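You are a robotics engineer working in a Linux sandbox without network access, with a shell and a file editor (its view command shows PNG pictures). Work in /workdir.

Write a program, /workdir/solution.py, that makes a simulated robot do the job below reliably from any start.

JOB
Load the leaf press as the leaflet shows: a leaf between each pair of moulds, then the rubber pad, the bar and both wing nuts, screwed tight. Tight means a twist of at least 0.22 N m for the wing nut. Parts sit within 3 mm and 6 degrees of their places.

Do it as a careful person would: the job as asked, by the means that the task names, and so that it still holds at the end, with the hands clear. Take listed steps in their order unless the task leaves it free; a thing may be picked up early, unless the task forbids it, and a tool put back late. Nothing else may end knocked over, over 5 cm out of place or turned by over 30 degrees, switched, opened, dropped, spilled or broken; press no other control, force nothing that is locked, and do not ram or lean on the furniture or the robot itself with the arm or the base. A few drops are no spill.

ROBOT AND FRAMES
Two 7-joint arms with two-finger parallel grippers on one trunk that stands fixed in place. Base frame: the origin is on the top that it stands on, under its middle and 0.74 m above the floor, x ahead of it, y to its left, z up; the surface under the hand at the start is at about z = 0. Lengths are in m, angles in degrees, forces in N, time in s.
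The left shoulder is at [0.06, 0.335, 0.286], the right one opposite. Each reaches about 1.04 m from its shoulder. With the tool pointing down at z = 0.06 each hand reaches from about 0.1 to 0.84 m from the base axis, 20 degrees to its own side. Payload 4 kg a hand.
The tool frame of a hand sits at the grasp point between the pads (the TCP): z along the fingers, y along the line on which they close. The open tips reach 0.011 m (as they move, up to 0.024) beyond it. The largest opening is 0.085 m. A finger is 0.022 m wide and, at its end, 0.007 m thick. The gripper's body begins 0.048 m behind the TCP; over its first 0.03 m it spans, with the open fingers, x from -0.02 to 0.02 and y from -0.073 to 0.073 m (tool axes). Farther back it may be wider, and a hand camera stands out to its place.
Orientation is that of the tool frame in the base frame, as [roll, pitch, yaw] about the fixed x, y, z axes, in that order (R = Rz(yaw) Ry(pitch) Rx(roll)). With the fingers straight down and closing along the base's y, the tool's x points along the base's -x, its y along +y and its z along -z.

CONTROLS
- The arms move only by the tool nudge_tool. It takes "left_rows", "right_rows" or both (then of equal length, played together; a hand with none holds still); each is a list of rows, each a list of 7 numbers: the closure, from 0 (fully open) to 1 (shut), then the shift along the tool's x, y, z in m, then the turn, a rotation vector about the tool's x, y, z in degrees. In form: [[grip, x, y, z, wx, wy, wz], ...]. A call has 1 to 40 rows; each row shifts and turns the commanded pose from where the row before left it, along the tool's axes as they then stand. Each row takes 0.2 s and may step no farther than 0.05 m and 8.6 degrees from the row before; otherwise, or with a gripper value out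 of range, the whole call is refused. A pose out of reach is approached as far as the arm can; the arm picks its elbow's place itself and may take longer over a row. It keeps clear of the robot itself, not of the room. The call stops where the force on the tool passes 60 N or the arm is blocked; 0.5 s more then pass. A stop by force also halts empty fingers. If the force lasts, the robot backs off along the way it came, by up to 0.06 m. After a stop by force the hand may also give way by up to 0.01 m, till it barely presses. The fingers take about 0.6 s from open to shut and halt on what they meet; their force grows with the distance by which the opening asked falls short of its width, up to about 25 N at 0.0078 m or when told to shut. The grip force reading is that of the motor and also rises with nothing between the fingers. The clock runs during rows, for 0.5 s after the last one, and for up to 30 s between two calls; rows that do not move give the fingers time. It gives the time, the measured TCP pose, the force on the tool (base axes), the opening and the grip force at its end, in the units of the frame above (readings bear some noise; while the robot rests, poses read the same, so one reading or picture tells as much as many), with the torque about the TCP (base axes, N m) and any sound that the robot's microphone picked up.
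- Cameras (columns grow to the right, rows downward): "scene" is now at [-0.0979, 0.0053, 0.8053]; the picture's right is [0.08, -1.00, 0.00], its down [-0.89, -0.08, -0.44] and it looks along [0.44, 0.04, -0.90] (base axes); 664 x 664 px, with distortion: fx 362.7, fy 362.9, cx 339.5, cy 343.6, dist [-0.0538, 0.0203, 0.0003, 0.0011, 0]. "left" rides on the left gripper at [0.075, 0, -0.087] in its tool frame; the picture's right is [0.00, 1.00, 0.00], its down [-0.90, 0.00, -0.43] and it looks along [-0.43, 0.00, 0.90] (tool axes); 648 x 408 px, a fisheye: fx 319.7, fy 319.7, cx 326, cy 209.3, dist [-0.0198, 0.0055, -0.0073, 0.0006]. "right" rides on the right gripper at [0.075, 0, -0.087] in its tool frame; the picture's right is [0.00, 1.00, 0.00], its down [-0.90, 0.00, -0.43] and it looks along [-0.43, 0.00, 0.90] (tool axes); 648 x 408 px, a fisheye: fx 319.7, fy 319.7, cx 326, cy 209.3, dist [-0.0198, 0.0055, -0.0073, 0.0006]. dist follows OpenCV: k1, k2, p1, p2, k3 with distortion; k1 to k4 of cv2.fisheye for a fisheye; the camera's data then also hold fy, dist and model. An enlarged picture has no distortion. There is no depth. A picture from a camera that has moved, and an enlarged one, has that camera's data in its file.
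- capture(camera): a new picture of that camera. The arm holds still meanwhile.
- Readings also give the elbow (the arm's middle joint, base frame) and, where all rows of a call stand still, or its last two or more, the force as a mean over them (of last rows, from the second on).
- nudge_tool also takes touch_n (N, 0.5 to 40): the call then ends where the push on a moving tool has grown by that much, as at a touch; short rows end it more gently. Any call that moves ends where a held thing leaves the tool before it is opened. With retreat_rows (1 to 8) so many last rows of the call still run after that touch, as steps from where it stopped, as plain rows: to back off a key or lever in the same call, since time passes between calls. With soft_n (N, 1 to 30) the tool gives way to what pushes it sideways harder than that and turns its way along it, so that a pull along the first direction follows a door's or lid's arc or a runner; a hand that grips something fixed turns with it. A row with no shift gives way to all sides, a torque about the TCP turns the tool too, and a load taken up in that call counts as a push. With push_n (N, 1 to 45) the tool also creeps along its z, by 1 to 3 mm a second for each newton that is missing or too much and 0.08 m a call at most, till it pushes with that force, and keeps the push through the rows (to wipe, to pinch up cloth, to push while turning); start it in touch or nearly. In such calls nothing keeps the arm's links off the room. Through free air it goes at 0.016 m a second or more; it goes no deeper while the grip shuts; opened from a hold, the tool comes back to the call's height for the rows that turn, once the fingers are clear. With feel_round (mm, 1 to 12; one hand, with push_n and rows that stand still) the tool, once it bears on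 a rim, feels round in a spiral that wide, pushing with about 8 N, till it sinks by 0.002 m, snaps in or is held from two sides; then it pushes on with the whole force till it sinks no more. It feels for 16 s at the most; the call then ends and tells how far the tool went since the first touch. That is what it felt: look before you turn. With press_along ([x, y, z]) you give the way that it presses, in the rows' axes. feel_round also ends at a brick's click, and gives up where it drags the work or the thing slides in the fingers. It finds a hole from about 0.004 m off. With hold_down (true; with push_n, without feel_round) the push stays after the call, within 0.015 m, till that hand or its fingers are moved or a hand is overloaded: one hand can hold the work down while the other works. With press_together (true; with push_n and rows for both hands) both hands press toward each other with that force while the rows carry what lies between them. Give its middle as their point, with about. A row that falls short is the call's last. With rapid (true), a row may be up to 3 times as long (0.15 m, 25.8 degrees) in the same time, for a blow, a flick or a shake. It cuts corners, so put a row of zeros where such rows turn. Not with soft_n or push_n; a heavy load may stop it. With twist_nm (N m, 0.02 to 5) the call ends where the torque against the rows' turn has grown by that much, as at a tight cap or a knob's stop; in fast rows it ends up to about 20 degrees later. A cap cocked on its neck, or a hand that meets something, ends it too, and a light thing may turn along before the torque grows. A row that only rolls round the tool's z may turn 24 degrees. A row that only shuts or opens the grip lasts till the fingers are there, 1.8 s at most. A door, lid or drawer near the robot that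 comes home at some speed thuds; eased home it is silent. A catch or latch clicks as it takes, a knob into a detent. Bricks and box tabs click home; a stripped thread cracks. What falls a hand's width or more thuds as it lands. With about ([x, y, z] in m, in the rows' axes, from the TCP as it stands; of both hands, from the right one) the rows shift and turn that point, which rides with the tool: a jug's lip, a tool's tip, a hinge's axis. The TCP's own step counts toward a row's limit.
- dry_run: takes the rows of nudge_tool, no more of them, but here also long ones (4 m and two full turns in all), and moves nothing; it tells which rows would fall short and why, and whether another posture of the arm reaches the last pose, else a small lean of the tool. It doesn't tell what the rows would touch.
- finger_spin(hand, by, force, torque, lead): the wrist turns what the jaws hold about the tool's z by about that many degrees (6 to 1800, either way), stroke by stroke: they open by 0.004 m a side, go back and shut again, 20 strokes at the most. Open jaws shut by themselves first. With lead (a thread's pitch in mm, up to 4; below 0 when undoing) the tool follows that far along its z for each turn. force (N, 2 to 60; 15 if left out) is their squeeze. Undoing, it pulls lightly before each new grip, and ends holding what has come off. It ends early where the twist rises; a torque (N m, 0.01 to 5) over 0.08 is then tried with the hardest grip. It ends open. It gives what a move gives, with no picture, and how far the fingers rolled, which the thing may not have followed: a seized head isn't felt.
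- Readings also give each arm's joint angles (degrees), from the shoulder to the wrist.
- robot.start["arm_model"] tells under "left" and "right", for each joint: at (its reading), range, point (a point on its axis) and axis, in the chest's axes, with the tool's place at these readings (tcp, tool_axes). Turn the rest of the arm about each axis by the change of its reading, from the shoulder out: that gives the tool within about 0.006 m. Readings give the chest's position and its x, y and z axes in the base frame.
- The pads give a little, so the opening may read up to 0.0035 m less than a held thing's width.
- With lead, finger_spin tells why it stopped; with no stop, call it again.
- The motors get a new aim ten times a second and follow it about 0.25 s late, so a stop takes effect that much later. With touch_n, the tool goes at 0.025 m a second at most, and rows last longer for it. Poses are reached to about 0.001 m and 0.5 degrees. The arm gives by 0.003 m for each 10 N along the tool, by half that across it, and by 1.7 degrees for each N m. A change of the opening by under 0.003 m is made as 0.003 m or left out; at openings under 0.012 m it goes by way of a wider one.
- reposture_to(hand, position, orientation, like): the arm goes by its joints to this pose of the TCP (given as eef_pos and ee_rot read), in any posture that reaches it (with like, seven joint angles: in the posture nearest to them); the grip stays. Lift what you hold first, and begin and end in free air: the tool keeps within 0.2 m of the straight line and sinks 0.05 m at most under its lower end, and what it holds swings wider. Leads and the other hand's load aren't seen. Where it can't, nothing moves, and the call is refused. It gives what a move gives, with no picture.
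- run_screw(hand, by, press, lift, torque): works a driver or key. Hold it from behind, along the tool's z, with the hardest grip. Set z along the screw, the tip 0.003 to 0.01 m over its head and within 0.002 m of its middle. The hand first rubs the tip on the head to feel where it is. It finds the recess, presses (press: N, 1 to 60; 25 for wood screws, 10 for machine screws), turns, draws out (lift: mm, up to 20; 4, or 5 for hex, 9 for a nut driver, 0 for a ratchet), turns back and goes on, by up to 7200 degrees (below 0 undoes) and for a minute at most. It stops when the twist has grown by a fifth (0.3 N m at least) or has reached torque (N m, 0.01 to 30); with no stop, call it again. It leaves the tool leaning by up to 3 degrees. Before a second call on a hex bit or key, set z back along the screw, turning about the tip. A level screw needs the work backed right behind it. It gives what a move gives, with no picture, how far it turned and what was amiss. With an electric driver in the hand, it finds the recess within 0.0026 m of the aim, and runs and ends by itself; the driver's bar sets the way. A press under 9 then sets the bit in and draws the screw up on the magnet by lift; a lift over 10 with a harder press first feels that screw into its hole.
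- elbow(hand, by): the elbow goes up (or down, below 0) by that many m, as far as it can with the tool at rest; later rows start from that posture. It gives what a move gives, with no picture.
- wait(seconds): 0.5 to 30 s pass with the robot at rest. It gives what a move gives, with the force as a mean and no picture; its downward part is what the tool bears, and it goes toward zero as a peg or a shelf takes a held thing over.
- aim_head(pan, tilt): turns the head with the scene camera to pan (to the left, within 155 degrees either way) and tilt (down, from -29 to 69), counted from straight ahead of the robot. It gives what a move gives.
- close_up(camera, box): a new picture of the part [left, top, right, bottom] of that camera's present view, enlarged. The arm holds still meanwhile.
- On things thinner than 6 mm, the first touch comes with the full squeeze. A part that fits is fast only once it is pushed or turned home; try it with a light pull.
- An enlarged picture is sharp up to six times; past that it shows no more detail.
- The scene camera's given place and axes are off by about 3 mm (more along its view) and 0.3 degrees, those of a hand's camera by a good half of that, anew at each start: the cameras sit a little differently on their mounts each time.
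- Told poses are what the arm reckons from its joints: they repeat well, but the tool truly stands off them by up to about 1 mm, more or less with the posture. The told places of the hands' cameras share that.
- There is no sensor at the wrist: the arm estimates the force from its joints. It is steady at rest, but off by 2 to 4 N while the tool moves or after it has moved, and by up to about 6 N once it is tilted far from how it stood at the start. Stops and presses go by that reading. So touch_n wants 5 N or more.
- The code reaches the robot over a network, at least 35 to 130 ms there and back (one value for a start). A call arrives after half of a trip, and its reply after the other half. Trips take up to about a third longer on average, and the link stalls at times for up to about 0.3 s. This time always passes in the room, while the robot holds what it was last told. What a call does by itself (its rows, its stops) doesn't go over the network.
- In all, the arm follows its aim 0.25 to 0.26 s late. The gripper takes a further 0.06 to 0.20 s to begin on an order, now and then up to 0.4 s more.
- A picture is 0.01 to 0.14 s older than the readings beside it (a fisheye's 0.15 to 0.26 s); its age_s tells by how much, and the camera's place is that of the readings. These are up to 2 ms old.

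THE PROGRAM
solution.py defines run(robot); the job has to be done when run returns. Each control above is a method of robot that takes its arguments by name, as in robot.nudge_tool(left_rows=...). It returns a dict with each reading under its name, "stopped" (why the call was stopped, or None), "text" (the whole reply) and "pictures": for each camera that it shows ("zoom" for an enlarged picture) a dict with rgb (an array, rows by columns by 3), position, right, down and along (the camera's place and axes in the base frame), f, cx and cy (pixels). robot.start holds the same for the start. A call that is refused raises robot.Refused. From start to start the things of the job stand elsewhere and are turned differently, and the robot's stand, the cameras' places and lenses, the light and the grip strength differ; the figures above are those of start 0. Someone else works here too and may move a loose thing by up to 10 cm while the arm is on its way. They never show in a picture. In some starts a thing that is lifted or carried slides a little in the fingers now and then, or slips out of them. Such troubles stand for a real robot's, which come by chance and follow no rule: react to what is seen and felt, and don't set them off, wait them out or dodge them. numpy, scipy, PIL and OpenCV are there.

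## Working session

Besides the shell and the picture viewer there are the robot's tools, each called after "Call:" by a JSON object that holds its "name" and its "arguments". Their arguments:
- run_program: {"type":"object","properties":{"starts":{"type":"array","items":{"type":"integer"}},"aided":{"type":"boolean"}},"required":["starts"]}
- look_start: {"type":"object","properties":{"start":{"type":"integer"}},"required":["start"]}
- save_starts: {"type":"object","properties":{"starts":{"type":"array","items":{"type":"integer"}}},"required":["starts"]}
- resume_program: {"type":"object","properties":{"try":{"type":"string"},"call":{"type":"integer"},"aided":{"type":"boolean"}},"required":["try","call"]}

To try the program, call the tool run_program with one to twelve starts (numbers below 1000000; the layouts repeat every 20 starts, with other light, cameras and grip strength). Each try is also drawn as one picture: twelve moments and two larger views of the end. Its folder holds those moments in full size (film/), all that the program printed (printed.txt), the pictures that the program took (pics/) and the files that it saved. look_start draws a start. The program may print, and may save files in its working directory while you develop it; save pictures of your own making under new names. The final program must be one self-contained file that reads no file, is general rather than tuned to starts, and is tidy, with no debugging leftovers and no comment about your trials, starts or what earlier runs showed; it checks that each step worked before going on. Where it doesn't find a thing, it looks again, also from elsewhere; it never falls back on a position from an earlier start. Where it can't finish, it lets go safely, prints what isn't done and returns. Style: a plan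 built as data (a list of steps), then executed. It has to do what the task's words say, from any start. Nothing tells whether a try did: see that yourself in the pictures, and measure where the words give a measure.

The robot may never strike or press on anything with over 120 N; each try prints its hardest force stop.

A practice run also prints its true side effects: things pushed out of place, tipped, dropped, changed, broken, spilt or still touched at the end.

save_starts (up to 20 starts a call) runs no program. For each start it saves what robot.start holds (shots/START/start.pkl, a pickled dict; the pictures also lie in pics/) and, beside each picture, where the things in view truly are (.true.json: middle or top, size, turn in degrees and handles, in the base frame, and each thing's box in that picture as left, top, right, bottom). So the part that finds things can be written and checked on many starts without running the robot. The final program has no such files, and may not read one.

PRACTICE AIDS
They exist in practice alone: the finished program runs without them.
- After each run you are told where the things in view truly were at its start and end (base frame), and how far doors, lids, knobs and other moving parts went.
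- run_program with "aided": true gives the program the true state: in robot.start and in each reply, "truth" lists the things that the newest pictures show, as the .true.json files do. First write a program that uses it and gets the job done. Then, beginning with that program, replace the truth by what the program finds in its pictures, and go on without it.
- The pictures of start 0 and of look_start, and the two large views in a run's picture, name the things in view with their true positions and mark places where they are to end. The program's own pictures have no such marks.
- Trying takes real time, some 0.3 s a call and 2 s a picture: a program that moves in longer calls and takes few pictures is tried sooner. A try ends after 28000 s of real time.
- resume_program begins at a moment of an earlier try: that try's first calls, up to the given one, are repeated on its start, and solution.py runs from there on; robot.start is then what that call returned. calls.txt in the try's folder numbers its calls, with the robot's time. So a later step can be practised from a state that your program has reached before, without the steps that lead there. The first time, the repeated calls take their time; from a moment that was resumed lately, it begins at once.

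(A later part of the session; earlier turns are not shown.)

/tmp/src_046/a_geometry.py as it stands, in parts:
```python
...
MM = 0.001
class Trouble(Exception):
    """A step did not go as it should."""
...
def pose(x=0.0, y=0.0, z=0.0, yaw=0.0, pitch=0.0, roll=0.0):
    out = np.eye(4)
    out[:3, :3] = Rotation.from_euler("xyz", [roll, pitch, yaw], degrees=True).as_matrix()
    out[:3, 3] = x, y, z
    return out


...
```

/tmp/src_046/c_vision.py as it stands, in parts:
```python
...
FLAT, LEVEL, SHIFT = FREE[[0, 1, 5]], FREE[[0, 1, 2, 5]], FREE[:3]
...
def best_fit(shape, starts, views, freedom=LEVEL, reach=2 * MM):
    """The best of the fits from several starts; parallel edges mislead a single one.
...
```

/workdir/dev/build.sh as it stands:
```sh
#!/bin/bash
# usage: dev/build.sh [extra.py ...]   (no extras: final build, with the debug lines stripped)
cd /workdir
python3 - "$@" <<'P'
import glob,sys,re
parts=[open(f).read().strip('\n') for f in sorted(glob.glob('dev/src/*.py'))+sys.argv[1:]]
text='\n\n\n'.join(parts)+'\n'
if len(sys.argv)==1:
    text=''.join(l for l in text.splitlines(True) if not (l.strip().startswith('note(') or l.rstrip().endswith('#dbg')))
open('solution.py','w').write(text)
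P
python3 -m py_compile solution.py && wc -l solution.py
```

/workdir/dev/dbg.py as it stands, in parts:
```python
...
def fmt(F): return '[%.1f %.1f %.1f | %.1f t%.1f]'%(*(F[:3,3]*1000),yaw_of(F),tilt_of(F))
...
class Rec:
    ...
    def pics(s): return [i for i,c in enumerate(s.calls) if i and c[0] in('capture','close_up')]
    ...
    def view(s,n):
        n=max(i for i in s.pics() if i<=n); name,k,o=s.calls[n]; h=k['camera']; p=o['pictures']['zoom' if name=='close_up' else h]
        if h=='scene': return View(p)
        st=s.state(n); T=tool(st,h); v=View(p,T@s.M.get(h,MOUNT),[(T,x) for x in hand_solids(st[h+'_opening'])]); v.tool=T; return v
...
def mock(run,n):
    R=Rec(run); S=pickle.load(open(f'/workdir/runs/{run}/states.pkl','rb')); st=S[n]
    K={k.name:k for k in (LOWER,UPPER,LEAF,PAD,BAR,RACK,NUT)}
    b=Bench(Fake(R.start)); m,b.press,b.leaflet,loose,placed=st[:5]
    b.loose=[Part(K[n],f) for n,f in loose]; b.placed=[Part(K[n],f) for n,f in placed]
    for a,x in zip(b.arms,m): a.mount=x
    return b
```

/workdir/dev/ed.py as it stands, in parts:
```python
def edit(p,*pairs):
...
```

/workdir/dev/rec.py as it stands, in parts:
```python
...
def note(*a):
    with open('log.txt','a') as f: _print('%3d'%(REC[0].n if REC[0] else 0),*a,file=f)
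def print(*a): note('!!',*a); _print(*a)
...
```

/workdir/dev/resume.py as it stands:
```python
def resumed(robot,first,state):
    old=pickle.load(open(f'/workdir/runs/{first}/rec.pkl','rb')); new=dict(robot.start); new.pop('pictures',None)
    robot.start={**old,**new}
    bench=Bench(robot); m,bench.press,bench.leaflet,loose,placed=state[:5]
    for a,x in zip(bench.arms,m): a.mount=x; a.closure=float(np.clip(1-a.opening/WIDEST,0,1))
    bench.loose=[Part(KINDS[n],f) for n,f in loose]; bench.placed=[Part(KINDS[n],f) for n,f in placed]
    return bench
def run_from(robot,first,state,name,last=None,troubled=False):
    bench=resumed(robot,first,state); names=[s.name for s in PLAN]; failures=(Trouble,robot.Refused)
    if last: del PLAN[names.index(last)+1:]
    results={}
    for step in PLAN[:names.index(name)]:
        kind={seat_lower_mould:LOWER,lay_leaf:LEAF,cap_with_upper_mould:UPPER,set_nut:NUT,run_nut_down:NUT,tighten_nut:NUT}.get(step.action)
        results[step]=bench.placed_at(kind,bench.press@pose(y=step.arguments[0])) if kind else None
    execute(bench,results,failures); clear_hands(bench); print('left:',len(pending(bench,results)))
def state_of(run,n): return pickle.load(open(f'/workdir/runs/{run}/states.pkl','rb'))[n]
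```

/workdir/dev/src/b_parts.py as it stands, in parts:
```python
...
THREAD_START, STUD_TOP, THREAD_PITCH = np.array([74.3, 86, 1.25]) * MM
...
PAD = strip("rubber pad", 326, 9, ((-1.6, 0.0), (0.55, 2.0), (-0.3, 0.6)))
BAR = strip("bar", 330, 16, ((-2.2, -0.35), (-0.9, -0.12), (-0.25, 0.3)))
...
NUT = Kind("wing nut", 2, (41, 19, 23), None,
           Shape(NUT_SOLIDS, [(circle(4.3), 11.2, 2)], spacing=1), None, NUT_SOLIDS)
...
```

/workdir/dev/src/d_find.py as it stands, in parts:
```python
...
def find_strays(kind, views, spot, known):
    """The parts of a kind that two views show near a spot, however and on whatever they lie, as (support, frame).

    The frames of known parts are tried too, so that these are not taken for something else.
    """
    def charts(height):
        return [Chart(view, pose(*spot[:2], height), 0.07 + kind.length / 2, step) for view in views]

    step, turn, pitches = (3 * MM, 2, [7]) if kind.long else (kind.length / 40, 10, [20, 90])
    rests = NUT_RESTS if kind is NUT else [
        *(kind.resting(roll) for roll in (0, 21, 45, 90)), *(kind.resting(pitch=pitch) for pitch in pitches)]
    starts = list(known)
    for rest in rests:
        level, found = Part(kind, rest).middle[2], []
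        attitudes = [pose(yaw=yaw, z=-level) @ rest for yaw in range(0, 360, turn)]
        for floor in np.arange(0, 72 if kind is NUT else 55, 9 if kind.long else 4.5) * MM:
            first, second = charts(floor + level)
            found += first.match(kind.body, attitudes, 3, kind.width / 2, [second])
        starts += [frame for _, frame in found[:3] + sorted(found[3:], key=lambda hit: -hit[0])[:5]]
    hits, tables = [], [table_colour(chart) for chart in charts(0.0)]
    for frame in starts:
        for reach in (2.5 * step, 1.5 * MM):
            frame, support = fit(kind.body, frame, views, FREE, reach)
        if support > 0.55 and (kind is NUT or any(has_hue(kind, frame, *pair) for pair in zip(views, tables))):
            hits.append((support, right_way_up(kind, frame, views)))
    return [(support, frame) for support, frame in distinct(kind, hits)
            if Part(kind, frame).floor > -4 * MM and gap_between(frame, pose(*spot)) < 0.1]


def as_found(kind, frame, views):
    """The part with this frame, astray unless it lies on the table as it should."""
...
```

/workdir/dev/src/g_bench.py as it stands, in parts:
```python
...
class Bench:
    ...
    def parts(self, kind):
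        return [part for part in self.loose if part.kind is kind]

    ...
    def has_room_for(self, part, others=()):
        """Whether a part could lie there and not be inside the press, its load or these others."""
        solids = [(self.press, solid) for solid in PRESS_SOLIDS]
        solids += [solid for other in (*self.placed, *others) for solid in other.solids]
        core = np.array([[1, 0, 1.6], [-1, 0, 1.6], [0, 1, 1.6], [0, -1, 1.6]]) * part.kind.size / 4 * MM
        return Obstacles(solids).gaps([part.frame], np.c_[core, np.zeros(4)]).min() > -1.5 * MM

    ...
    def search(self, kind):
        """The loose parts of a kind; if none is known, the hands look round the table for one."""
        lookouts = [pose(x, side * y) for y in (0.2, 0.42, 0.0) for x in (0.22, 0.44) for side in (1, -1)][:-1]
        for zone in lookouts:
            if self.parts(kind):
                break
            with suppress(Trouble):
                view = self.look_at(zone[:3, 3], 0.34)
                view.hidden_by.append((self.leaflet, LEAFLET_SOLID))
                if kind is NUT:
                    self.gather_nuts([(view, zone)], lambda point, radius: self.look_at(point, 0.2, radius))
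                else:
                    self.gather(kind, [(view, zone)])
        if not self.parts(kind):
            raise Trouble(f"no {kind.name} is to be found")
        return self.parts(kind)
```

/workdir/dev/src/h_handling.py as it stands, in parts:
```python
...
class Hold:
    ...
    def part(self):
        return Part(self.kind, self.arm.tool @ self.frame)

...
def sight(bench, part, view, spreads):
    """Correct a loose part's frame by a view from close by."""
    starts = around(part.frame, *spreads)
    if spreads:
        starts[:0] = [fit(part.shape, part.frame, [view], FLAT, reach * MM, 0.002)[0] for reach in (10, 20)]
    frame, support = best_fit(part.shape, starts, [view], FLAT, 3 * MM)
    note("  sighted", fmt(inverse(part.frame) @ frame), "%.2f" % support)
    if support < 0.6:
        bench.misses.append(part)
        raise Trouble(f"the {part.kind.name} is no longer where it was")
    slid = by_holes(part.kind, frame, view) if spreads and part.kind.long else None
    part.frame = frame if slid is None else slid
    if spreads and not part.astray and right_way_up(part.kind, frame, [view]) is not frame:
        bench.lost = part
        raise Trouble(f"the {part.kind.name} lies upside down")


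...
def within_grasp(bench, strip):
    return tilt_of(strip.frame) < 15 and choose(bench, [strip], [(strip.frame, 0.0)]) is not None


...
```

```bash
cd /workdir; cut -c1-220 runs/052_start83/log.txt | grep -v "^ *[0-9]*   \(hole\|in hand\|stud\)"
```

```text
  0 put on the rubber pad
  0   right grip 40 lean 12 cost 2.1 [187.1 -74.1 0.0 | 76.8 t0.0]
  5   sighted [-0.9 1.0 0.0 | -0.2 t0.0] 0.97
 10   sighted [-0.0 -0.1 0.0 | -0.0 t0.0] 0.97
 14 dropping at [-47.2 7.4 115.0 | 85.9 t0.2]
 16 !! put on the rubber pad: staged drop
 34   speck [ 413.34 -472.15   10.  ] [417.7 -468.2 9.6 | 1.1 t90.0] 0.84
 35   speck [ 413.44 -370.15   10.  ] [418.1 -377.9 0.0 | -46.3 t0.0] 0.84
 35   rack [469.6 139.8 0.0 | 94.5 t0.0]
 35   rubber pad [236.6 -64.6 0.0 | 89.0 t0.0]
 35   bar [475.2 -153.4 0.0 | 88.8 t0.0]
 35   wing nut [417.7 -468.2 9.6 | 1.1 t90.0] [418.1 -377.9 0.0 | -46.3 t0.0]
 35 put on the rubber pad
 35   truth [([0.236, -0.062, 0.005], -91.0, 180), ([0.474, -0.15, 0.008], -91.0, 0)]
 35   right grip 40 lean 12 cost 2.0 [236.6 -64.6 0.0 | 89.0 t0.0]
 38   sighted [2.3 1.2 0.0 | -0.2 t0.0] 0.96
 45   sighted [-0.0 -0.2 0.0 | -0.0 t0.0] 0.97
 63   wiggled False [-0.52 -1.09 -6.29] [-2.4, 0.7, -2.2]
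 66   ends [-12.45 -10.38] [-5.4, 0.4, 1.3]
 67   lowered True [-0.1   0.8  21.38] [-3.6, 2.1, -0.4]
 68   felt stopped in row 2 (right hand): it sank and bears again, or is held from two sides; the commanded pose is now the measured one [-0.5   0.8  -0.22] [0.4, 0.9, -0.5]
 72   placed [-2.6 0.9 0.1 | -0.6 t0.2] corner 0.8 0.94
 72 put on the bar
 72   right grip 40 lean 0 cost 0.9 [475.2 -153.4 0.0 | 88.8 t0.0]
 77   sighted [1.3 1.6 0.0 | -0.1 t0.0] 0.95
 82   sighted [-0.0 0.1 0.0 | -0.0 t0.0] 0.94
 86 dropping at [56.2 -23.2 116.4 | 89.3 t0.1]
 88 !! put on the bar: staged drop
104   speck [ 413.34 -472.15   10.  ] [417.7 -468.2 9.6 | 1.1 t90.0] 0.85
105   speck [ 413.44 -370.15   10.  ] [418.1 -377.9 0.0 | -46.6 t0.0] 0.84
105   rack [496.7 144.0 0.0 | 100.2 t0.0]
105   bar [491.4 -102.5 0.0 | 94.1 t0.0]
105   wing nut [417.7 -468.2 9.6 | 1.1 t90.0] [418.1 -377.9 0.0 | -46.6 t0.0]
105 put on the bar
105   truth [([0.339, -0.077, 0.047], -90.0, 180), ([0.488, -0.099, 0.011], -85.0, 179)]
105   right grip 40 lean 0 cost 0.9 [491.4 -102.5 0.0 | 94.1 t0.0]
108   sighted [1.8 4.0 0.0 | 0.8 t0.0] 0.90
117   sighted [-0.0 0.6 0.0 | 0.2 t0.0] 0.59
117 !! put on the bar: the bar is no longer where it was
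133   speck [ 413.34 -472.15   10.  ] [417.7 -468.2 9.6 | 1.2 t90.0] 0.85
134   speck [ 413.44 -370.15   10.  ] [418.1 -377.9 0.0 | -46.5 t0.0] 0.85
134   rack [499.6 151.1 0.0 | 101.2 t0.0]
134   bar [491.4 -102.5 0.0 | 94.2 t0.0]
134   wing nut [417.7 -468.2 9.6 | 1.2 t90.0] [418.1 -377.9 0.0 | -46.5 t0.0]
134 put on the bar
134   truth [([0.339, -0.077, 0.047], -90.0, 180), ([0.488, -0.099, 0.011], -85.0, 179)]
134   right grip 40 lean 0 cost 0.9 [491.4 -102.5 0.0 | 94.2 t0.0]
137   sighted [2.0 4.1 0.0 | 0.8 t0.0] 0.92
141   sighted [-0.0 0.1 0.0 | 0.1 t0.0] 0.61
155   wiggled False [ 0.02 -1.36 -5.49] [-3.0, 1.8, -5.4]
158   ends [-14.13 -11.13] [-2.3, -0.7, -4.3]
159   lowered True [ 0.1   0.5  11.87] [-3.6, 0.2, -3.9]
160   felt stopped in row 2 (right hand): it sank and bears again, or is held from two sides; the commanded pose is now the measured one [-0.9   0.4  -0.33] [-1.6, 1.3, -5.9]
164   placed [-1.9 0.9 0.1 | -0.1 t0.0] corner 0.2 0.98
176 !! left: 0
```

Call:
{"name": "resume_program", "arguments": {"try": "043_start83", "call": 321, "aided": true}}

```text
start 83: the program ran to its end; ended at 3293 s after 796 calls; force stops 0; side effects: none; picture: runs/053_start83/film.png
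truly, at the start (base frame, m): lower mould middle [0.259, 0.136, 0.011], turned -91.0 degrees; leaf blank middle [0.462, 0.228, 0.019], turned -85.0 degrees; upper mould middle [0.224, -0.321, 0.006], turned -81.0 degrees; lower mould middle [0.144, 0.195, 0.011], turned -117.0 degrees; leaf blank middle [0.467, 0.173, 0.019], turned -85.0 degrees; upper mould middle [0.225, -0.406, 0.006], turned 1.0 degrees; lower mould middle [0.361, 0.158, 0.011], turned -99.0 degrees; leaf blank middle [0.471, 0.117, 0.019], turned -85.0 degrees; upper mould middle [0.325, -0.323, 0.006], turned -92.0 degrees; lower mould middle [0.272, 0.293, 0.011], turned -98.0 degrees; leaf blank middle [0.476, 0.061, 0.019], turned -85.0 degrees; upper mould middle [0.328, -0.449, 0.006], turned -110.0 degrees; rubber pad middle [0.186, -0.074, 0.005], turned -103.0 degrees; press bar middle [0.474, -0.15, 0.008], turned -91.0 degrees; wing nut middle [0.419, -0.374, 0.012], turned -46.0 degrees; wing nut middle [0.42, -0.476, 0.01], turned 2.0 degrees
truly, at the end (base frame, m): lower mould middle [0.338, -0.175, 0.027], turned -90.0 degrees; upper mould middle [0.337, -0.11, 0.036], turned -90.0 degrees; lower mould middle [0.337, -0.11, 0.027], turned 90.0 degrees; upper mould middle [0.339, -0.042, 0.036], turned -90.0 degrees; lower mould middle [0.339, 0.022, 0.027], turned 90.0 degrees; upper mould middle [0.338, -0.175, 0.036], turned -90.0 degrees; lower mould middle [0.339, -0.042, 0.027], turned -90.0 degrees; upper mould middle [0.339, 0.023, 0.036], turned 90.0 degrees; rubber pad middle [0.338, -0.077, 0.047], turned -90.0 degrees; press bar middle [0.463, -0.088, 0.011], turned -87.0 degrees; wing nut middle [0.419, -0.374, 0.012], turned -46.0 degrees; wing nut middle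 [0.42, -0.476, 0.01], turned 2.0 degrees; green stock box middle [0.648, 0.374, 0.029], turned -88.0 degrees; leaf rest middle [0.481, 0.147, 0.009], turned -80.0 degrees
put on the rubber pad: staged drop
put on the rubber pad: the rubber pad did not lie where it could be gripped
put on the bar: staged drop
put on the bar: the bar is no longer where it was
put on the bar: the bar is no longer where it was
put on the bar: the bar is no longer where it was
put on the bar: no bar is to be found
put on the bar: no bar is to be found
put on the bar: no bar is to be found
put on the bar: no bar is to be found
put on the bar: no bar is to be found
left: 1
```

```bash
cd /workdir
cut -c1-220 runs/053_start83/log.txt | grep -v "^ *[0-9]*   \(hole\|in hand\|stud\|speck\|wing nut\)" | head -90
```

```text
  0 put on the rubber pad
  0   right grip 40 lean 12 cost 2.1 [187.1 -74.1 0.0 | 76.8 t0.0]
  5   sighted [-0.9 1.0 0.0 | -0.2 t0.0] 0.97
 10   sighted [-0.1 -0.3 0.0 | 0.0 t0.0] 0.96
 14 dropping at [-65.5 8.4 115.5 | 84.5 t0.3]
 16 !! put on the rubber pad: staged drop
 35   rack [469.6 139.8 0.0 | 94.5 t0.0]
 35   rubber pad [259.6 -62.4 0.0 | 90.9 t0.0]
 35   bar [475.1 -153.4 0.0 | 88.8 t0.0]
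 35 put on the rubber pad
 35   truth [([0.259, -0.059, 0.005], -89.0, 0), ([0.474, -0.15, 0.008], -91.0, 0)]
 41   hunted [258.6 -59.3 0.8 | 90.8 t1.0] floor 0.1 0.96
 48   pushed None [137.3 58.9 24.2 | 0.1 t179.7] [0.2, 0.5, -1.0]
 50 !! put on the rubber pad: the rubber pad did not lie where it could be gripped
 69   rack [469.6 139.8 0.0 | 94.5 t0.0]
 69   rubber pad [251.6 -89.9 0.0 | 95.6 t0.0]
 69   bar [475.1 -153.4 0.0 | 88.8 t0.0]
 69 put on the rubber pad
 69   truth [([0.251, -0.087, 0.005], -84.0, 0), ([0.474, -0.15, 0.008], -91.0, 0)]
 69   right grip 40 lean 12 cost 5.7 [251.6 -89.9 0.0 | 95.6 t0.0]
 72   sighted [2.0 1.3 0.0 | -0.3 t0.0] 0.99
 77   sighted [-0.0 -0.4 0.0 | -0.0 t0.0] 0.98
 91   wiggled False [-0.29 -1.26 -5.49] [-4.8, 1.3, -0.3]
 94   ends [-13.86 -10.33] [-4.9, -0.4, 0.4]
 95   lowered True [ 0.4 -0.8 21.2] [-3.5, 0.4, 1.2]
 96   felt stopped in row 2 (right hand): it sank and bears again, or is held from two sides; the commanded pose is now the measured one [-0.9 -0.6  0.3] [-0.3, 0.8, -1.7]
100   placed [-2.9 1.2 -0.1 | -0.2 t0.3] corner 0.8 0.97
100 put on the bar
100   right grip 40 lean 0 cost 0.9 [475.1 -153.4 0.0 | 88.8 t0.0]
105   sighted [1.7 1.9 0.0 | -0.1 t0.0] 0.96
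111   sighted [-0.0 -0.4 0.0 | -0.1 t0.0] 0.93
115 dropping at [35.2 -13.4 115.9 | 89.7 t0.2]
117 !! put on the bar: staged drop
134   rack [484.4 149.5 0.0 | 100.9 t0.0]
134   bar [466.4 -91.0 0.0 | 91.5 t0.0]
134 put on the bar
134   truth [([0.338, -0.077, 0.047], -90.0, 0), ([0.463, -0.088, 0.011], -87.0, 179)]
134   right grip 40 lean 0 cost 0.9 [466.4 -91.0 0.0 | 91.5 t0.0]
137   sighted [0.9 4.4 0.0 | 0.8 t0.0] 0.93
141   sighted [-0.0 0.1 0.0 | 0.2 t0.0] 0.59
141 !! put on the bar: the bar is no longer where it was
158   rack [484.3 149.5 0.0 | 100.8 t0.0]
158   bar [466.3 -90.9 0.0 | 91.5 t0.0]
158 put on the bar
158   truth [([0.338, -0.077, 0.047], -90.0, 0), ([0.463, -0.088, 0.011], -87.0, 179)]
158   right grip 40 lean 0 cost 0.9 [466.3 -90.9 0.0 | 91.5 t0.0]
161   sighted [10.5 2.8 0.0 | 0.6 t0.0] 0.92
166   sighted [-0.0 -0.5 0.0 | -0.3 t0.0] 0.53
166 !! put on the bar: the bar is no longer where it was
183   rack [484.4 149.5 0.0 | 100.8 t0.0]
183   bar [466.3 -91.0 0.0 | 91.5 t0.0]
183 put on the bar
183   truth [([0.338, -0.077, 0.047], -90.0, 0), ([0.463, -0.088, 0.011], -87.0, 179)]
183   right grip 40 lean 0 cost 0.9 [466.3 -91.0 0.0 | 91.5 t0.0]
186   sighted [1.4 4.4 0.0 | 0.8 t0.0] 0.93
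194   sighted [-0.0 0.3 0.0 | 0.1 t0.0] 0.59
194 !! put on the bar: the bar is no longer where it was
211   rack [484.5 149.5 0.0 | 100.8 t0.0]
211   bar
211 put on the bar
211   truth [([0.338, -0.077, 0.047], -90.0, 0), ([0.463, -0.088, 0.011], -87.0, 179)]
225   hunted [462.6 -88.8 3.2 | 92.2 t1.2] floor -0.2 0.90
314 !! put on the bar: no bar is to be found
329   rack [484.4 149.0 0.0 | 101.0 t0.0]
329   bar
329 put on the bar
329   truth [([0.338, -0.077, 0.047], -90.0, 0), ([0.463, -0.088, 0.011], -87.0, 179)]
343   hunted [462.3 -88.0 4.0 | 92.3 t1.4] floor 0.1 0.90
432 !! put on the bar: no bar is to be found
447   rack [483.7 149.2 0.0 | 100.7 t0.0]
447   bar
447 put on the bar
447   truth [([0.338, -0.077, 0.047], -90.0, 0), ([0.463, -0.088, 0.011], -87.0, 179)]
461   hunted [462.4 -88.0 3.6 | 92.2 t1.2] floor 0.2 0.90
550 !! put on the bar: no bar is to be found
567   rack [484.3 148.8 0.0 | 100.7 t0.0]
567   bar
567 put on the bar
567   truth [([0.338, -0.077, 0.047], -90.0, 0), ([0.463, -0.088, 0.011], -87.0, 179)]
581   hunted [462.3 -88.0 3.7 | 92.2 t1.3] floor -0.0 0.90
670 !! put on the bar: no bar is to be found
685   rack [483.8 149.3 0.0 | 100.8 t0.0]
685   bar
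685 put on the bar
685   truth [([0.338, -0.077, 0.047], -90.0, 0), ([0.463, -0.088, 0.011], -87.0, 179)]
699   hunted [462.4 -88.3 3.9 | 92.2 t1.3] floor 0.2 0.91
788 !! put on the bar: no bar is to be found
796 !! left: 1
```

```bash
cd /workdir; grep -n "^FREE\|^FLAT\|^LEVEL\|^SHIFT" -A1 dev/src/*.py; grep -n "def fit" -A45 dev/src/c_vision.py; cat > /tmp/t2.py <<'E'
exec(open('/workdir/dev/dbg.py').read())
R=Rec('053_start83'); R0=Rec('043_start83'); R.start={**R0.start,**R.start}
b=mock('043_start83',321); R.M={a.side:a.mount for a in b.arms}
F0=pose(0.4664,-0.091,0,91.5)@pose(0.0009,0.0044,0,0.8)
for n in (141,166,194):
    v=R.view(n)
    for fr in (FLAT,LEVEL):
        F,s=best_fit(BAR.shape,[F0],[v],fr,3*MM); print(n,fmt(F),'%.2f'%s)
for n,k,F0 in ((111,BAR,pose(0.4751,-0.1534,0,88.8)@pose(0.0017,0.0019)),(77,PAD,pose(0.2516,-0.0899,0,95.6)@pose(0.002,0.0013,0,-0.3)),(10,PAD,pose(0.1871,-0.0741,0,76.8)@pose(-0.0009,0.001,0,-0.2))):
    v=R.view(n)
    for fr in (FLAT,LEVEL):
        F,s=best_fit(k.shape,[F0],[v],fr,3*MM); print(n,fmt(F),'%.2f'%s)
E
python3 /tmp/t2.py
```

```text
dev/src/c_vision.py:141:FREE = np.eye(6)
dev/src/c_vision.py:142:FLAT, LEVEL, SHIFT = FREE[[0, 1, 5]], FREE[[0, 1, 2, 5]], FREE[:3]
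dev/src/c_vision.py-143-
153:def fit(shape, frame, views, freedom=LEVEL, reach=2 * MM, stiffness=0.02):
154-    """Move a shape until its edges lie on the pictures' edges.
155-
156-    Returns the frame and the share of its visible edges that the pictures bear out.
157-    """
158-    prior = stiffness * freedom ** 2 @ [1e6, 1e6, 1e6, 1e3, 1e3, 1e3]
159-    total, support = np.zeros(len(freedom)), 0.0
160-    for width in np.geomspace(reach, 0.35 * MM, 8):
161-        rows, errors, weights, agree, whole = [], [], [], 0.0, 1e-9
162-        for view in views:
163-            points, tangents, weight = shape.outline(frame, view.eye, view.hidden_by)
164-            if len(points) < 8:
165-                continue
166-            pixels, across, offsets, clarity, shown, scale = edge_offsets(
167-                view, moved(frame, points), tangents @ frame[:3, :3].T, width)
168-            shifts = [view.project(moved(nudged(frame, 1e-5 * way), points)) - pixels for way in freedom]
169-            rows.append(np.einsum("knj,nj->nk", shifts, across) / 1e-5)
170-            errors.append(offsets)
171-            spread = max(0.5 * width * scale, 0.7)
172-            weights.append(weight * shown * clarity / (1 + (offsets / spread) ** 2))
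173-            agree += np.sum(weight * shown * clarity * (np.abs(offsets) < max(0.4 * MM * scale, 1.2)))
174-            whole += np.sum(weight * shown)
175-        if whole < 5:
176-            return frame, 0.0
177-        rows, errors, weights = np.vstack(rows), np.hstack(errors), np.hstack(weights)
178-        step = np.linalg.solve(rows.T @ (rows * weights[:, None]) + np.diag(prior),
179-                               rows.T @ (weights * errors) - prior * total)
180-        total += step
181-        frame, support = nudged(frame, step @ freedom), agree / whole
182-    return frame, support
183-
184-
185-def best_fit(shape, starts, views, freedom=LEVEL, reach=2 * MM):
186-    """The best of the fits from several starts; parallel edges mislead a single one.
187-
188-    The starts are tried a few at a time, until the pictures bear one out well.
189-    """
190-    best = (starts[0], 0.0)
191-    for first in range(0, len(starts), 7):
192-        fits = [fit(shape, start, views, freedom, reach) for start in starts[first:first + 7]]
193-        best = max([best, *fits], key=lambda hit: hit[1])
194-        if best[1] > 0.78:
195-            break
196-    return best
197-
198-
141 [461.8 -90.2 0.0 | 92.5 t0.0] 0.59
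141 [462.6 -90.2 4.6 | 92.4 t0.0] 0.91
166 [462.4 -90.2 0.0 | 92.4 t0.0] 0.56
166 [463.3 -90.1 3.4 | 92.2 t0.0] 0.94
194 [461.7 -90.2 0.0 | 92.4 t0.0] 0.59
194 [462.5 -90.2 4.6 | 92.3 t0.0] 0.91
111 [473.7 -151.7 0.0 | 88.6 t0.0] 0.93
111 [473.7 -151.7 0.5 | 88.6 t0.0] 0.94
77 [250.5 -88.0 0.0 | 95.3 t0.0] 0.98
77 [250.6 -88.0 0.2 | 95.3 t0.0] 0.98
10 [186.2 -74.9 0.0 | 76.6 t0.0] 0.96
10 [186.2 -74.8 0.7 | 76.6 t0.0] 0.97
```

```bash
cd /workdir; cat > /tmp/e3.py <<'E'
exec(open('dev/ed.py').read())
edit('h_handling.py',
 ('''    """Correct a loose part's frame by a view from close by."""
''','''    """Correct a loose part's frame by a view from close by. A strip may have one end up on something."""
'''),
 ('''    frame, support = best_fit(part.shape, starts, [view], FLAT, 3 * MM)
    note("  sighted"''','''    frame, support = best_fit(part.shape, starts, [view], LEVEL if part.kind.long and not spreads else FLAT, 3 * MM)
    note("  sighted"'''))
edit('g_bench.py',
 ('''        if not self.parts(kind):
            raise Trouble(f"no {kind.name} is to be found")''','''        if not self.parts(kind):
            self.misses.clear()
            raise Trouble(f"no {kind.name} is to be found")'''))
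E
python3 /tmp/e3.py; dev/build.sh dev/resume.py dev/x22.py dev/rec.py; cat /tmp/cnt
```

```text
2196 solution.py
2
```

Call:
{"name": "resume_program", "arguments": {"try": "043_start83", "call": 321, "aided": true}}

```text
start 83: the program ran to its end; ended at 798 s after 184 calls; force stops 0; side effects: none; picture: runs/054_start83/film.png
truly, at the start (base frame, m): lower mould middle [0.259, 0.136, 0.011], turned -91.0 degrees; leaf blank middle [0.462, 0.228, 0.019], turned -85.0 degrees; upper mould middle [0.224, -0.321, 0.006], turned -81.0 degrees; lower mould middle [0.144, 0.195, 0.011], turned -117.0 degrees; leaf blank middle [0.467, 0.173, 0.019], turned -85.0 degrees; upper mould middle [0.225, -0.406, 0.006], turned 1.0 degrees; lower mould middle [0.361, 0.158, 0.011], turned -99.0 degrees; leaf blank middle [0.471, 0.117, 0.019], turned -85.0 degrees; upper mould middle [0.325, -0.323, 0.006], turned -92.0 degrees; lower mould middle [0.272, 0.293, 0.011], turned -98.0 degrees; leaf blank middle [0.476, 0.061, 0.019], turned -85.0 degrees; upper mould middle [0.328, -0.449, 0.006], turned -110.0 degrees; rubber pad middle [0.186, -0.074, 0.005], turned -103.0 degrees; press bar middle [0.474, -0.15, 0.008], turned -91.0 degrees; wing nut middle [0.419, -0.374, 0.012], turned -46.0 degrees; wing nut middle [0.42, -0.476, 0.01], turned 2.0 degrees
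truly, at the end (base frame, m): lower mould middle [0.338, -0.175, 0.027], turned -90.0 degrees; upper mould middle [0.337, -0.11, 0.036], turned -90.0 degrees; lower mould middle [0.337, -0.11, 0.027], turned 90.0 degrees; upper mould middle [0.339, -0.042, 0.036], turned -90.0 degrees; lower mould middle [0.338, 0.022, 0.027], turned 90.0 degrees; upper mould middle [0.338, -0.175, 0.036], turned -90.0 degrees; lower mould middle [0.339, -0.042, 0.027], turned -90.0 degrees; upper mould middle [0.339, 0.022, 0.036], turned 90.0 degrees; rubber pad middle [0.338, -0.076, 0.047], turned -90.0 degrees; press bar middle [0.338, -0.076, 0.059], turned -90.0 degrees; wing nut middle [0.419, -0.374, 0.012], turned -46.0 degrees; wing nut middle [0.42, -0.476, 0.01], turned 2.0 degrees; green stock box middle [0.648, 0.374, 0.029], turned -88.0 degrees; leaf rest middle [0.47, 0.145, 0.009], turned -85.0 degrees
put on the rubber pad: staged drop
put on the bar: staged drop
left: 0
```

```bash
cd /workdir; cut -c1-220 runs/054_start83/log.txt | grep -v "^ *[0-9]*   \(hole\|in hand\|stud\|speck\|wing nut\|rack\)" | head -70
```

```text
  0 put on the rubber pad
  0   right grip 40 lean 12 cost 2.1 [187.1 -74.1 0.0 | 76.8 t0.0]
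  5   sighted [-1.0 1.0 0.0 | -0.2 t0.0] 0.97
 14   sighted [-0.0 -0.2 0.7 | -0.0 t0.0] 0.98
 18 dropping at [-33.8 5.6 115.9 | 87.1 t0.5]
 20 !! put on the rubber pad: staged drop
 39   rubber pad
 39   bar [475.1 -153.3 0.0 | 88.8 t0.0]
 39 put on the rubber pad
 39   truth [([0.304, -0.069, 0.047], -92.0, 0), ([0.474, -0.15, 0.008], -91.0, 0)]
 46   hunted [303.7 -69.6 43.0 | 87.2 t0.2] floor 42.6 0.92
 49   placed [5.7 -1.1 0.3 | 0.3 t3.8] corner 11.1 0.45
 49   right grip 40 lean 12 cost 1.2 [303.7 -69.6 43.0 | 87.2 t0.2]
 52   sighted [1.1 -0.4 -0.0 | -0.1 t0.0] 0.99
 79   wiggled False [-0.18 -1.21 -6.  ] [-4.0, 2.9, -0.8]
 82   ends [-14.19 -10.64] [-3.8, 0.2, -0.4]
 83   lowered True [ 0.1  -0.2  20.08] [-3.0, 0.4, -0.4]
 84   felt stopped in row 2 (right hand): it sank and bears again, or is held from two sides; the commanded pose is now the measured one [-1.6   0.6  -0.32] [-2.0, 1.2, 0.8]
 88   placed [-1.3 1.5 -0.5 | -0.2 t0.1] corner -0.2 0.98
 88 put on the bar
 88   right grip 40 lean 0 cost 0.9 [475.1 -153.3 0.0 | 88.8 t0.0]
 93   sighted [2.0 1.5 0.0 | -0.1 t0.0] 0.96
 98   sighted [-0.0 -0.0 0.1 | -0.1 t0.0] 0.93
102 dropping at [46.2 -18.6 116.0 | 89.4 t0.1]
104 !! put on the bar: staged drop
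121   bar [438.9 -99.1 0.0 | 93.4 t0.0]
121 put on the bar
121   truth [([0.338, -0.075, 0.047], -90.0, 0), ([0.437, -0.096, 0.011], -86.0, 171)]
121   right grip 40 lean 0 cost 0.9 [438.9 -99.1 0.0 | 93.4 t0.0]
124   sighted [-1.4 3.8 0.0 | -0.2 t0.0] 0.94
131   sighted [-0.0 -0.8 2.5 | 0.1 t0.0] 0.93
149   wiggled False [ 0.88 -0.58 -5.2 ] [-2.1, 3.1, -3.7]
152   ends [-18.85  -1.16] [0.6, 1.8, -4.2]
163   wiggled False [-0.29 -1.24 -6.19] [-4.6, 2.4, -5.2]
166   ends [-10.15 -14.05] [-3.7, -0.6, -5.1]
167   lowered True [ 0.2 -0.3 12.1] [-3.5, 2.0, -4.2]
168   felt stopped in row 2 (right hand): it sank and bears again, or is held from two sides; the commanded pose is now the measured one [-1.4  0.4  0.3] [-0.6, 1.1, -4.5]
172   placed [-1.3 1.3 -0.0 | -0.3 t0.2] corner 0.7 0.98
184 !! left: 0
```

```bash
cd /workdir; cat /tmp/cnt
```

```text
3
```

Call:
{"name": "resume_program", "arguments": {"try": "043_start83", "call": 321, "aided": true}}

```text
start 83: the program ran to its end; ended at 4452 s after 983 calls; force stops 0; side effects: none; picture: runs/055_start83/film.png
truly, at the start (base frame, m): lower mould middle [0.259, 0.136, 0.011], turned -91.0 degrees; leaf blank middle [0.462, 0.228, 0.019], turned -85.0 degrees; upper mould middle [0.224, -0.321, 0.006], turned -81.0 degrees; lower mould middle [0.144, 0.195, 0.011], turned -117.0 degrees; leaf blank middle [0.467, 0.173, 0.019], turned -85.0 degrees; upper mould middle [0.225, -0.406, 0.006], turned 1.0 degrees; lower mould middle [0.361, 0.158, 0.011], turned -99.0 degrees; leaf blank middle [0.471, 0.117, 0.019], turned -85.0 degrees; upper mould middle [0.325, -0.323, 0.006], turned -92.0 degrees; lower mould middle [0.272, 0.293, 0.011], turned -98.0 degrees; leaf blank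 middle [0.476, 0.061, 0.019], turned -85.0 degrees; upper mould middle [0.328, -0.449, 0.006], turned -110.0 degrees; rubber pad middle [0.186, -0.074, 0.005], turned -103.0 degrees; press bar middle [0.474, -0.15, 0.008], turned -91.0 degrees; wing nut middle [0.419, -0.374, 0.012], turned -46.0 degrees; wing nut middle [0.42, -0.476, 0.01], turned 2.0 degrees
truly, at the end (base frame, m): lower mould middle [0.338, -0.175, 0.027], turned -90.0 degrees; upper mould middle [0.337, -0.11, 0.036], turned -90.0 degrees; lower mould middle [0.337, -0.11, 0.027], turned 90.0 degrees; upper mould middle [0.339, -0.042, 0.036], turned -90.0 degrees; lower mould middle [0.338, 0.022, 0.027], turned 90.0 degrees; upper mould middle [0.338, -0.175, 0.036], turned -90.0 degrees; lower mould middle [0.339, -0.042, 0.027], turned -90.0 degrees; upper mould middle [0.339, 0.022, 0.036], turned 90.0 degrees; rubber pad middle [0.336, -0.073, 0.09], turned -90.0 degrees; press bar middle [0.474, -0.15, 0.008], turned -91.0 degrees; wing nut middle [0.419, -0.374, 0.012], turned -46.0 degrees; wing nut middle [0.42, -0.476, 0.01], turned 2.0 degrees; green stock box middle [0.648, 0.374, 0.029], turned -88.0 degrees; leaf rest middle [0.469, 0.145, 0.009], turned -85.0 degrees
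put on the rubber pad: staged drop
put on the rubber pad: no rubber pad is to be found
put on the rubber pad: no rubber pad is to be found
put on the rubber pad: no rubber pad is to be found
put on the rubber pad: no rubber pad is to be found
put on the rubber pad: no rubber pad is to be found
put on the rubber pad: no rubber pad is to be found
put on the rubber pad: no rubber pad is to be found
put on the rubber pad: no rubber pad is to be found
left: 2
```

```bash
cd /workdir; cut -c1-200 runs/055_start83/log.txt | grep -v "^ *[0-9]*   \(hole\|in hand\|stud\|speck\|wing nut\|rack\|felt\|lowered\)" | head -70
```

```text
  0 put on the rubber pad
  0   right grip 40 lean 12 cost 2.1 [187.1 -74.1 0.0 | 76.8 t0.0]
  5   sighted [-1.6 0.9 0.0 | -0.2 t0.0] 0.97
 14   sighted [0.0 0.1 0.5 | -0.1 t0.0] 0.97
 18 dropping at [-2.1 0.5 115.5 | 89.9 t0.3]
 20 !! put on the rubber pad: staged drop
 39   rubber pad
 39   bar [475.1 -153.4 0.0 | 88.8 t0.0]
 39 put on the rubber pad
 39   truth [([0.336, -0.073, 0.09], -90.0, 9), ([0.474, -0.15, 0.008], -91.0, 0)]
142 !! put on the rubber pad: no rubber pad is to be found
157   rubber pad
157   bar [475.1 -153.4 0.0 | 88.8 t0.0]
157 put on the rubber pad
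157   truth [([0.336, -0.073, 0.09], -90.0, 9), ([0.474, -0.15, 0.008], -91.0, 0)]
260 !! put on the rubber pad: no rubber pad is to be found
275   rubber pad
275   bar [475.1 -153.4 0.0 | 88.8 t0.0]
275 put on the rubber pad
275   truth [([0.336, -0.073, 0.09], -90.0, 9), ([0.474, -0.15, 0.008], -91.0, 0)]
378 !! put on the rubber pad: no rubber pad is to be found
395   rubber pad
395   bar [475.1 -153.4 0.0 | 88.8 t0.0]
395 put on the rubber pad
395   truth [([0.336, -0.073, 0.09], -90.0, 9), ([0.474, -0.15, 0.008], -91.0, 0)]
498 !! put on the rubber pad: no rubber pad is to be found
513   rubber pad
513   bar [475.1 -153.4 0.0 | 88.8 t0.0]
513 put on the rubber pad
513   truth [([0.336, -0.073, 0.09], -90.0, 9), ([0.474, -0.15, 0.008], -91.0, 0)]
616 !! put on the rubber pad: no rubber pad is to be found
633   rubber pad
633   bar [475.2 -153.5 0.0 | 88.8 t0.0]
633 put on the rubber pad
633   truth [([0.336, -0.073, 0.09], -90.0, 9), ([0.474, -0.15, 0.008], -91.0, 0)]
737 !! put on the rubber pad: no rubber pad is to be found
752   rubber pad
752   bar [475.1 -153.5 0.0 | 88.8 t0.0]
752 put on the rubber pad
752   truth [([0.336, -0.073, 0.09], -90.0, 9), ([0.474, -0.15, 0.008], -91.0, 0)]
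855 !! put on the rubber pad: no rubber pad is to be found
870   rubber pad
870   bar [475.1 -153.4 0.0 | 88.8 t0.0]
870 put on the rubber pad
870   truth [([0.336, -0.073, 0.09], -90.0, 9), ([0.474, -0.15, 0.008], -91.0, 0)]
973 !! put on the rubber pad: no rubber pad is to be found
983 !! left: 2
```

```bash
cd /workdir; cat > /tmp/e4.py <<'E'
exec(open('dev/ed.py').read())
edit('d_find.py',
 ('''    step, turn, pitches = (3 * MM, 2, [7]) if kind.long else (kind.length / 40, 10, [20, 90])
''','''    step, turn, pitches = (3 * MM, 2, [7]) if kind.long else (kind.length / 40, 10, [20, 90])
    floors = np.linspace(0, STUD_TOP, 11) if kind.long else np.arange(0, 72 if kind is NUT else 46, 4.5) * MM
'''),
 ('''        for floor in np.arange(0, 72 if kind is NUT else 55, 9 if kind.long else 4.5) * MM:''','''        for floor in floors:'''))
E
python3 /tmp/e4.py; cat > /tmp/t3.py <<'E'
exec(open('/workdir/dev/dbg.py').read())
R=Rec('055_start83'); R0=Rec('043_start83'); R.start={**R0.start,**R.start}
b=mock('043_start83',321); R.M={a.side:a.mount for a in b.arms}
ns=[n for n in R.pics() if n>39][:2]; views=[R.view(n) for n in ns]; t0=time.time()
for s,F in find_strays(PAD,views,np.r_[b.press[:2,3],0.02],[]):
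    p=as_found(PAD,F,views); print(ns,'%.2f'%s,fmt(F),p.middle*1000,b.has_room_for(p),time.time()-t0)
    b.loose=[q for q in b.loose if q.kind is not PAD]+[p]; print(within_grasp(b,p))
E
python3 /tmp/t3.py; echo 3 > /tmp/cnt; dev/build.sh dev/resume.py dev/x22.py dev/rec.py
```

```text
[42, 46] 0.90 [336.6 -73.7 85.9 | 89.6 t9.6] [335.8  -73.72  90.29] True 79.58076238632202
True
2197 solution.py
```

Call:
{"name": "resume_program", "arguments": {"try": "043_start83", "call": 321, "aided": true}}

```text
start 83: the program ran to its end; ended at 757 s after 188 calls; force stops 0; side effects: none; picture: runs/056_start83/film.png
truly, at the start (base frame, m): lower mould middle [0.259, 0.136, 0.011], turned -91.0 degrees; leaf blank middle [0.462, 0.228, 0.019], turned -85.0 degrees; upper mould middle [0.224, -0.321, 0.006], turned -81.0 degrees; lower mould middle [0.144, 0.195, 0.011], turned -117.0 degrees; leaf blank middle [0.467, 0.173, 0.019], turned -85.0 degrees; upper mould middle [0.225, -0.406, 0.006], turned 1.0 degrees; lower mould middle [0.361, 0.158, 0.011], turned -99.0 degrees; leaf blank middle [0.471, 0.117, 0.019], turned -85.0 degrees; upper mould middle [0.325, -0.323, 0.006], turned -92.0 degrees; lower mould middle [0.272, 0.293, 0.011], turned -98.0 degrees; leaf blank middle [0.476, 0.061, 0.019], turned -85.0 degrees; upper mould middle [0.328, -0.449, 0.006], turned -110.0 degrees; rubber pad middle [0.186, -0.074, 0.005], turned -103.0 degrees; press bar middle [0.474, -0.15, 0.008], turned -91.0 degrees; wing nut middle [0.419, -0.374, 0.012], turned -46.0 degrees; wing nut middle [0.42, -0.476, 0.01], turned 2.0 degrees
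truly, at the end (base frame, m): lower mould middle [0.338, -0.175, 0.027], turned -90.0 degrees; upper mould middle [0.337, -0.11, 0.036], turned -90.0 degrees; lower mould middle [0.337, -0.11, 0.027], turned 90.0 degrees; upper mould middle [0.339, -0.042, 0.036], turned -90.0 degrees; lower mould middle [0.338, 0.022, 0.027], turned 90.0 degrees; upper mould middle [0.338, -0.175, 0.036], turned -90.0 degrees; lower mould middle [0.339, -0.042, 0.027], turned -90.0 degrees; upper mould middle [0.339, 0.023, 0.036], turned 90.0 degrees; rubber pad middle [0.338, -0.077, 0.046], turned -90.0 degrees; press bar middle [0.338, -0.076, 0.059], turned -90.0 degrees; wing nut middle [0.419, -0.374, 0.012], turned -46.0 degrees; wing nut middle [0.42, -0.476, 0.01], turned 2.0 degrees; green stock box middle [0.648, 0.374, 0.029], turned -88.0 degrees; leaf rest middle [0.48, 0.145, 0.009], turned -79.0 degrees
put on the rubber pad: staged drop
put on the bar: staged drop
put on the bar: the bar is not held as it should be
left: 0
```

```bash
cd /workdir; cut -c1-200 runs/056_start83/log.txt | grep -v "^ *[0-9]*   \(hole\|in hand\|stud\|speck\|wing nut\|rack\|felt\|lowered\)" | head -60
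```

```text
  0 put on the rubber pad
  0   right grip 40 lean 12 cost 2.1 [187.1 -74.1 0.0 | 76.8 t0.0]
  5   sighted [-1.5 1.1 0.0 | -0.2 t0.0] 0.98
 14   sighted [0.0 -0.3 0.5 | 0.0 t0.0] 0.97
 18 dropping at [-2.2 1.0 116.3 | 89.9 t0.3]
 20 !! put on the rubber pad: staged drop
 39   rubber pad [237.5 -83.8 0.0 | 92.1 t0.0]
 39   bar [475.1 -153.3 0.0 | 88.8 t0.0]
 39 put on the rubber pad
 39   truth [([0.237, -0.081, 0.005], -88.0, 0), ([0.474, -0.15, 0.008], -91.0, 0)]
 39   right grip 40 lean 12 cost 1.9 [237.5 -83.8 0.0 | 92.1 t0.0]
 42   sighted [1.6 1.0 0.0 | -0.1 t0.0] 0.99
 51   sighted [0.0 -0.2 0.3 | -0.1 t0.0] 0.96
 67   wiggled False [-0.18 -1.16 -6.23] [-2.4, 2.5, -0.9]
 70   ends [-15.27  -8.16] [-2.2, 0.4, 1.4]
 76   placed [-2.7 1.3 0.2 | -0.1 t0.2] corner 0.7 0.96
 76 put on the bar
 76   right grip 40 lean 0 cost 0.9 [475.1 -153.3 0.0 | 88.8 t0.0]
 81   sighted [1.4 1.8 0.0 | -0.1 t0.0] 0.95
 89   sighted [-0.0 -0.1 0.3 | -0.0 t0.0] 0.94
 93 dropping at [2.1 -1.8 116.9 | 89.7 t0.0]
 95 !! put on the bar: staged drop
112   bar [453.9 -78.9 0.0 | 87.8 t0.0]
112 put on the bar
112   truth [([0.338, -0.077, 0.047], -90.0, 0), ([0.451, -0.076, 0.011], -91.0, 4)]
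112   right grip 40 lean 0 cost 0.9 [453.9 -78.9 0.0 | 87.8 t0.0]
115   sighted [0.1 4.6 0.0 | 0.5 t0.0] 0.96
119   sighted [-0.0 -0.7 4.1 | 0.0 t0.0] 0.92
122   opening 0.0283 0.0
122 !! put on the bar: the bar is not held as it should be
139   bar [452.5 -79.5 0.0 | 88.8 t0.0]
139 put on the bar
139   truth [([0.338, -0.077, 0.047], -90.0, 0), ([0.449, -0.076, 0.011], -90.0, 4)]
139   right grip 40 lean 0 cost 0.9 [452.5 -79.5 0.0 | 88.8 t0.0]
142   sighted [0.6 4.4 0.0 | 0.4 t0.0] 0.95
148   sighted [-0.0 -0.6 4.0 | 0.0 t0.0] 0.92
167   wiggled False [-0.05 -1.25 -5.91] [-1.5, 4.4, -5.5]
170   ends [-11.65 -11.05] [-2.8, 0.7, -3.5]
176   placed [-1.3 1.4 -0.1 | 0.0 t0.0] corner 0.0 0.98
188 !! left: 0
```

```bash
cd /workdir; wc -l runs/055_start83/calls.txt; sed -n '338,345p' runs/055_start83/calls.txt | cut -c1-140; head -3 runs/055_start83/calls.txt | cut -c1-140; cat > dev/x23.py <<'E'
def run(robot):
    first='043_start83'; run_from(robot,first,state_of(first,321),'put on the rubber pad','put on the rubber pad',troubled=True)
E
sed -i 's/    execute(bench,results,failures); clear_hands/    if troubled: recover(bench)\n    execute(bench,results,failures); clear_hands/' dev/resume.py; dev/build.sh dev/resume.py dev/x23.py dev/rec.py
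```

```text
1304 runs/055_start83/calls.txt
338 508.5 s wait
339 510.9 s nudge_tool
340 512.0 s nudge_tool
341 513.1 s wait
342 514.0 s nudge_tool
343 515.0 s nudge_tool
344 516.0 s wait
345 517.0 s nudge_tool
1 8.5 s reposture_to
2 9.6 s wait
3 9.6 s close_up
2172 solution.py
```

Call:
{"name": "resume_program", "arguments": {"try": "055_start83", "call": 347, "aided": true}}

```text
start 83: the program ran to its end; ended at 685 s after 73 calls; force stops 0; side effects: none; picture: runs/057_start83/film.png
truly, at the start (base frame, m): lower mould middle [0.259, 0.136, 0.011], turned -91.0 degrees; leaf blank middle [0.462, 0.228, 0.019], turned -85.0 degrees; upper mould middle [0.224, -0.321, 0.006], turned -81.0 degrees; lower mould middle [0.144, 0.195, 0.011], turned -117.0 degrees; leaf blank middle [0.467, 0.173, 0.019], turned -85.0 degrees; upper mould middle [0.225, -0.406, 0.006], turned 1.0 degrees; lower mould middle [0.361, 0.158, 0.011], turned -99.0 degrees; leaf blank middle [0.471, 0.117, 0.019], turned -85.0 degrees; upper mould middle [0.325, -0.323, 0.006], turned -92.0 degrees; lower mould middle [0.272, 0.293, 0.011], turned -98.0 degrees; leaf blank middle [0.476, 0.061, 0.019], turned -85.0 degrees; upper mould middle [0.328, -0.449, 0.006], turned -110.0 degrees; rubber pad middle [0.186, -0.074, 0.005], turned -103.0 degrees; press bar middle [0.474, -0.15, 0.008], turned -91.0 degrees; wing nut middle [0.419, -0.374, 0.012], turned -46.0 degrees; wing nut middle [0.42, -0.476, 0.01], turned 2.0 degrees
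truly, at the end (base frame, m): lower mould middle [0.338, -0.175, 0.027], turned -90.0 degrees; upper mould middle [0.337, -0.11, 0.036], turned -90.0 degrees; lower mould middle [0.337, -0.11, 0.027], turned 90.0 degrees; upper mould middle [0.339, -0.042, 0.036], turned -90.0 degrees; lower mould middle [0.338, 0.023, 0.027], turned 90.0 degrees; upper mould middle [0.338, -0.175, 0.036], turned -90.0 degrees; lower mould middle [0.339, -0.042, 0.027], turned -90.0 degrees; upper mould middle [0.339, 0.023, 0.036], turned 90.0 degrees; rubber pad middle [0.337, -0.077, 0.047], turned -90.0 degrees; press bar middle [0.474, -0.15, 0.008], turned -91.0 degrees; wing nut middle [0.419, -0.374, 0.012], turned -46.0 degrees; wing nut middle [0.42, -0.476, 0.01], turned 2.0 degrees; green stock box middle [0.648, 0.374, 0.029], turned -88.0 degrees; leaf rest middle [0.469, 0.145, 0.009], turned -85.0 degrees
left: 0
```

```bash
cd /workdir; cut -c1-200 runs/057_start83/log.txt | grep -v "^ *[0-9]*   \(hole\|stud\|speck\|wing nut\|rack\|felt\|lowered\)" | head -40
```

```text
 19   rubber pad
 19   bar [475.1 -153.4 0.0 | 88.8 t0.0]
 19 put on the rubber pad
 26   hunted [336.6 -73.9 86.4 | 89.6 t9.7] floor 82.5 0.87
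 29   placed [-0.9 -4.5 -0.5 | -0.1 t0.4] corner 0.6 0.32
 29   right grip 40 lean 16 cost 1.2 [336.6 -73.9 86.4 | 89.6 t9.7]
 32   sighted [3.8 0.1 0.0 | -0.0 t0.0] 0.98
 47   in hand [-0.2 0.2 -1.3 | 0.0 t0.4] [-0.    0.44  0.03] 0.96 [0.0 0.2 -1.6 | 0.0 t0.0] 0.95
 52   wiggled False [ 0.03 -1.31 -6.15] [-3.2, 3.5, -2.5]
 55   in hand [0.6 0.0 0.3 | -0.0 t0.5] [-0.    0.5  -0.03] 0.98 [0.0 0.0 -0.1 | -0.0 t0.0] 0.98
 55   ends [-12.59 -10.06] [-3.5, 1.3, 0.8]
 61   placed [1.3 1.8 -0.3 | -0.4 t0.0] corner -0.3 0.98
 73 !! left: 0
```

```bash
cd /workdir; for r in 048 049 050 057; do tail -1 runs/${r}_start83/calls.txt; done; sed -i "s/'put on the rubber pad','put on the rubber pad'/'put on the rubber pad','put on the bar'/" dev/x23.py;  dev/build.sh dev/resume.py dev/x23.py dev/rec.py
```

```text
405 616.9 s wait
398 615.2 s wait
397 608.8 s wait
420 684.7 s wait
2172 solution.py
```

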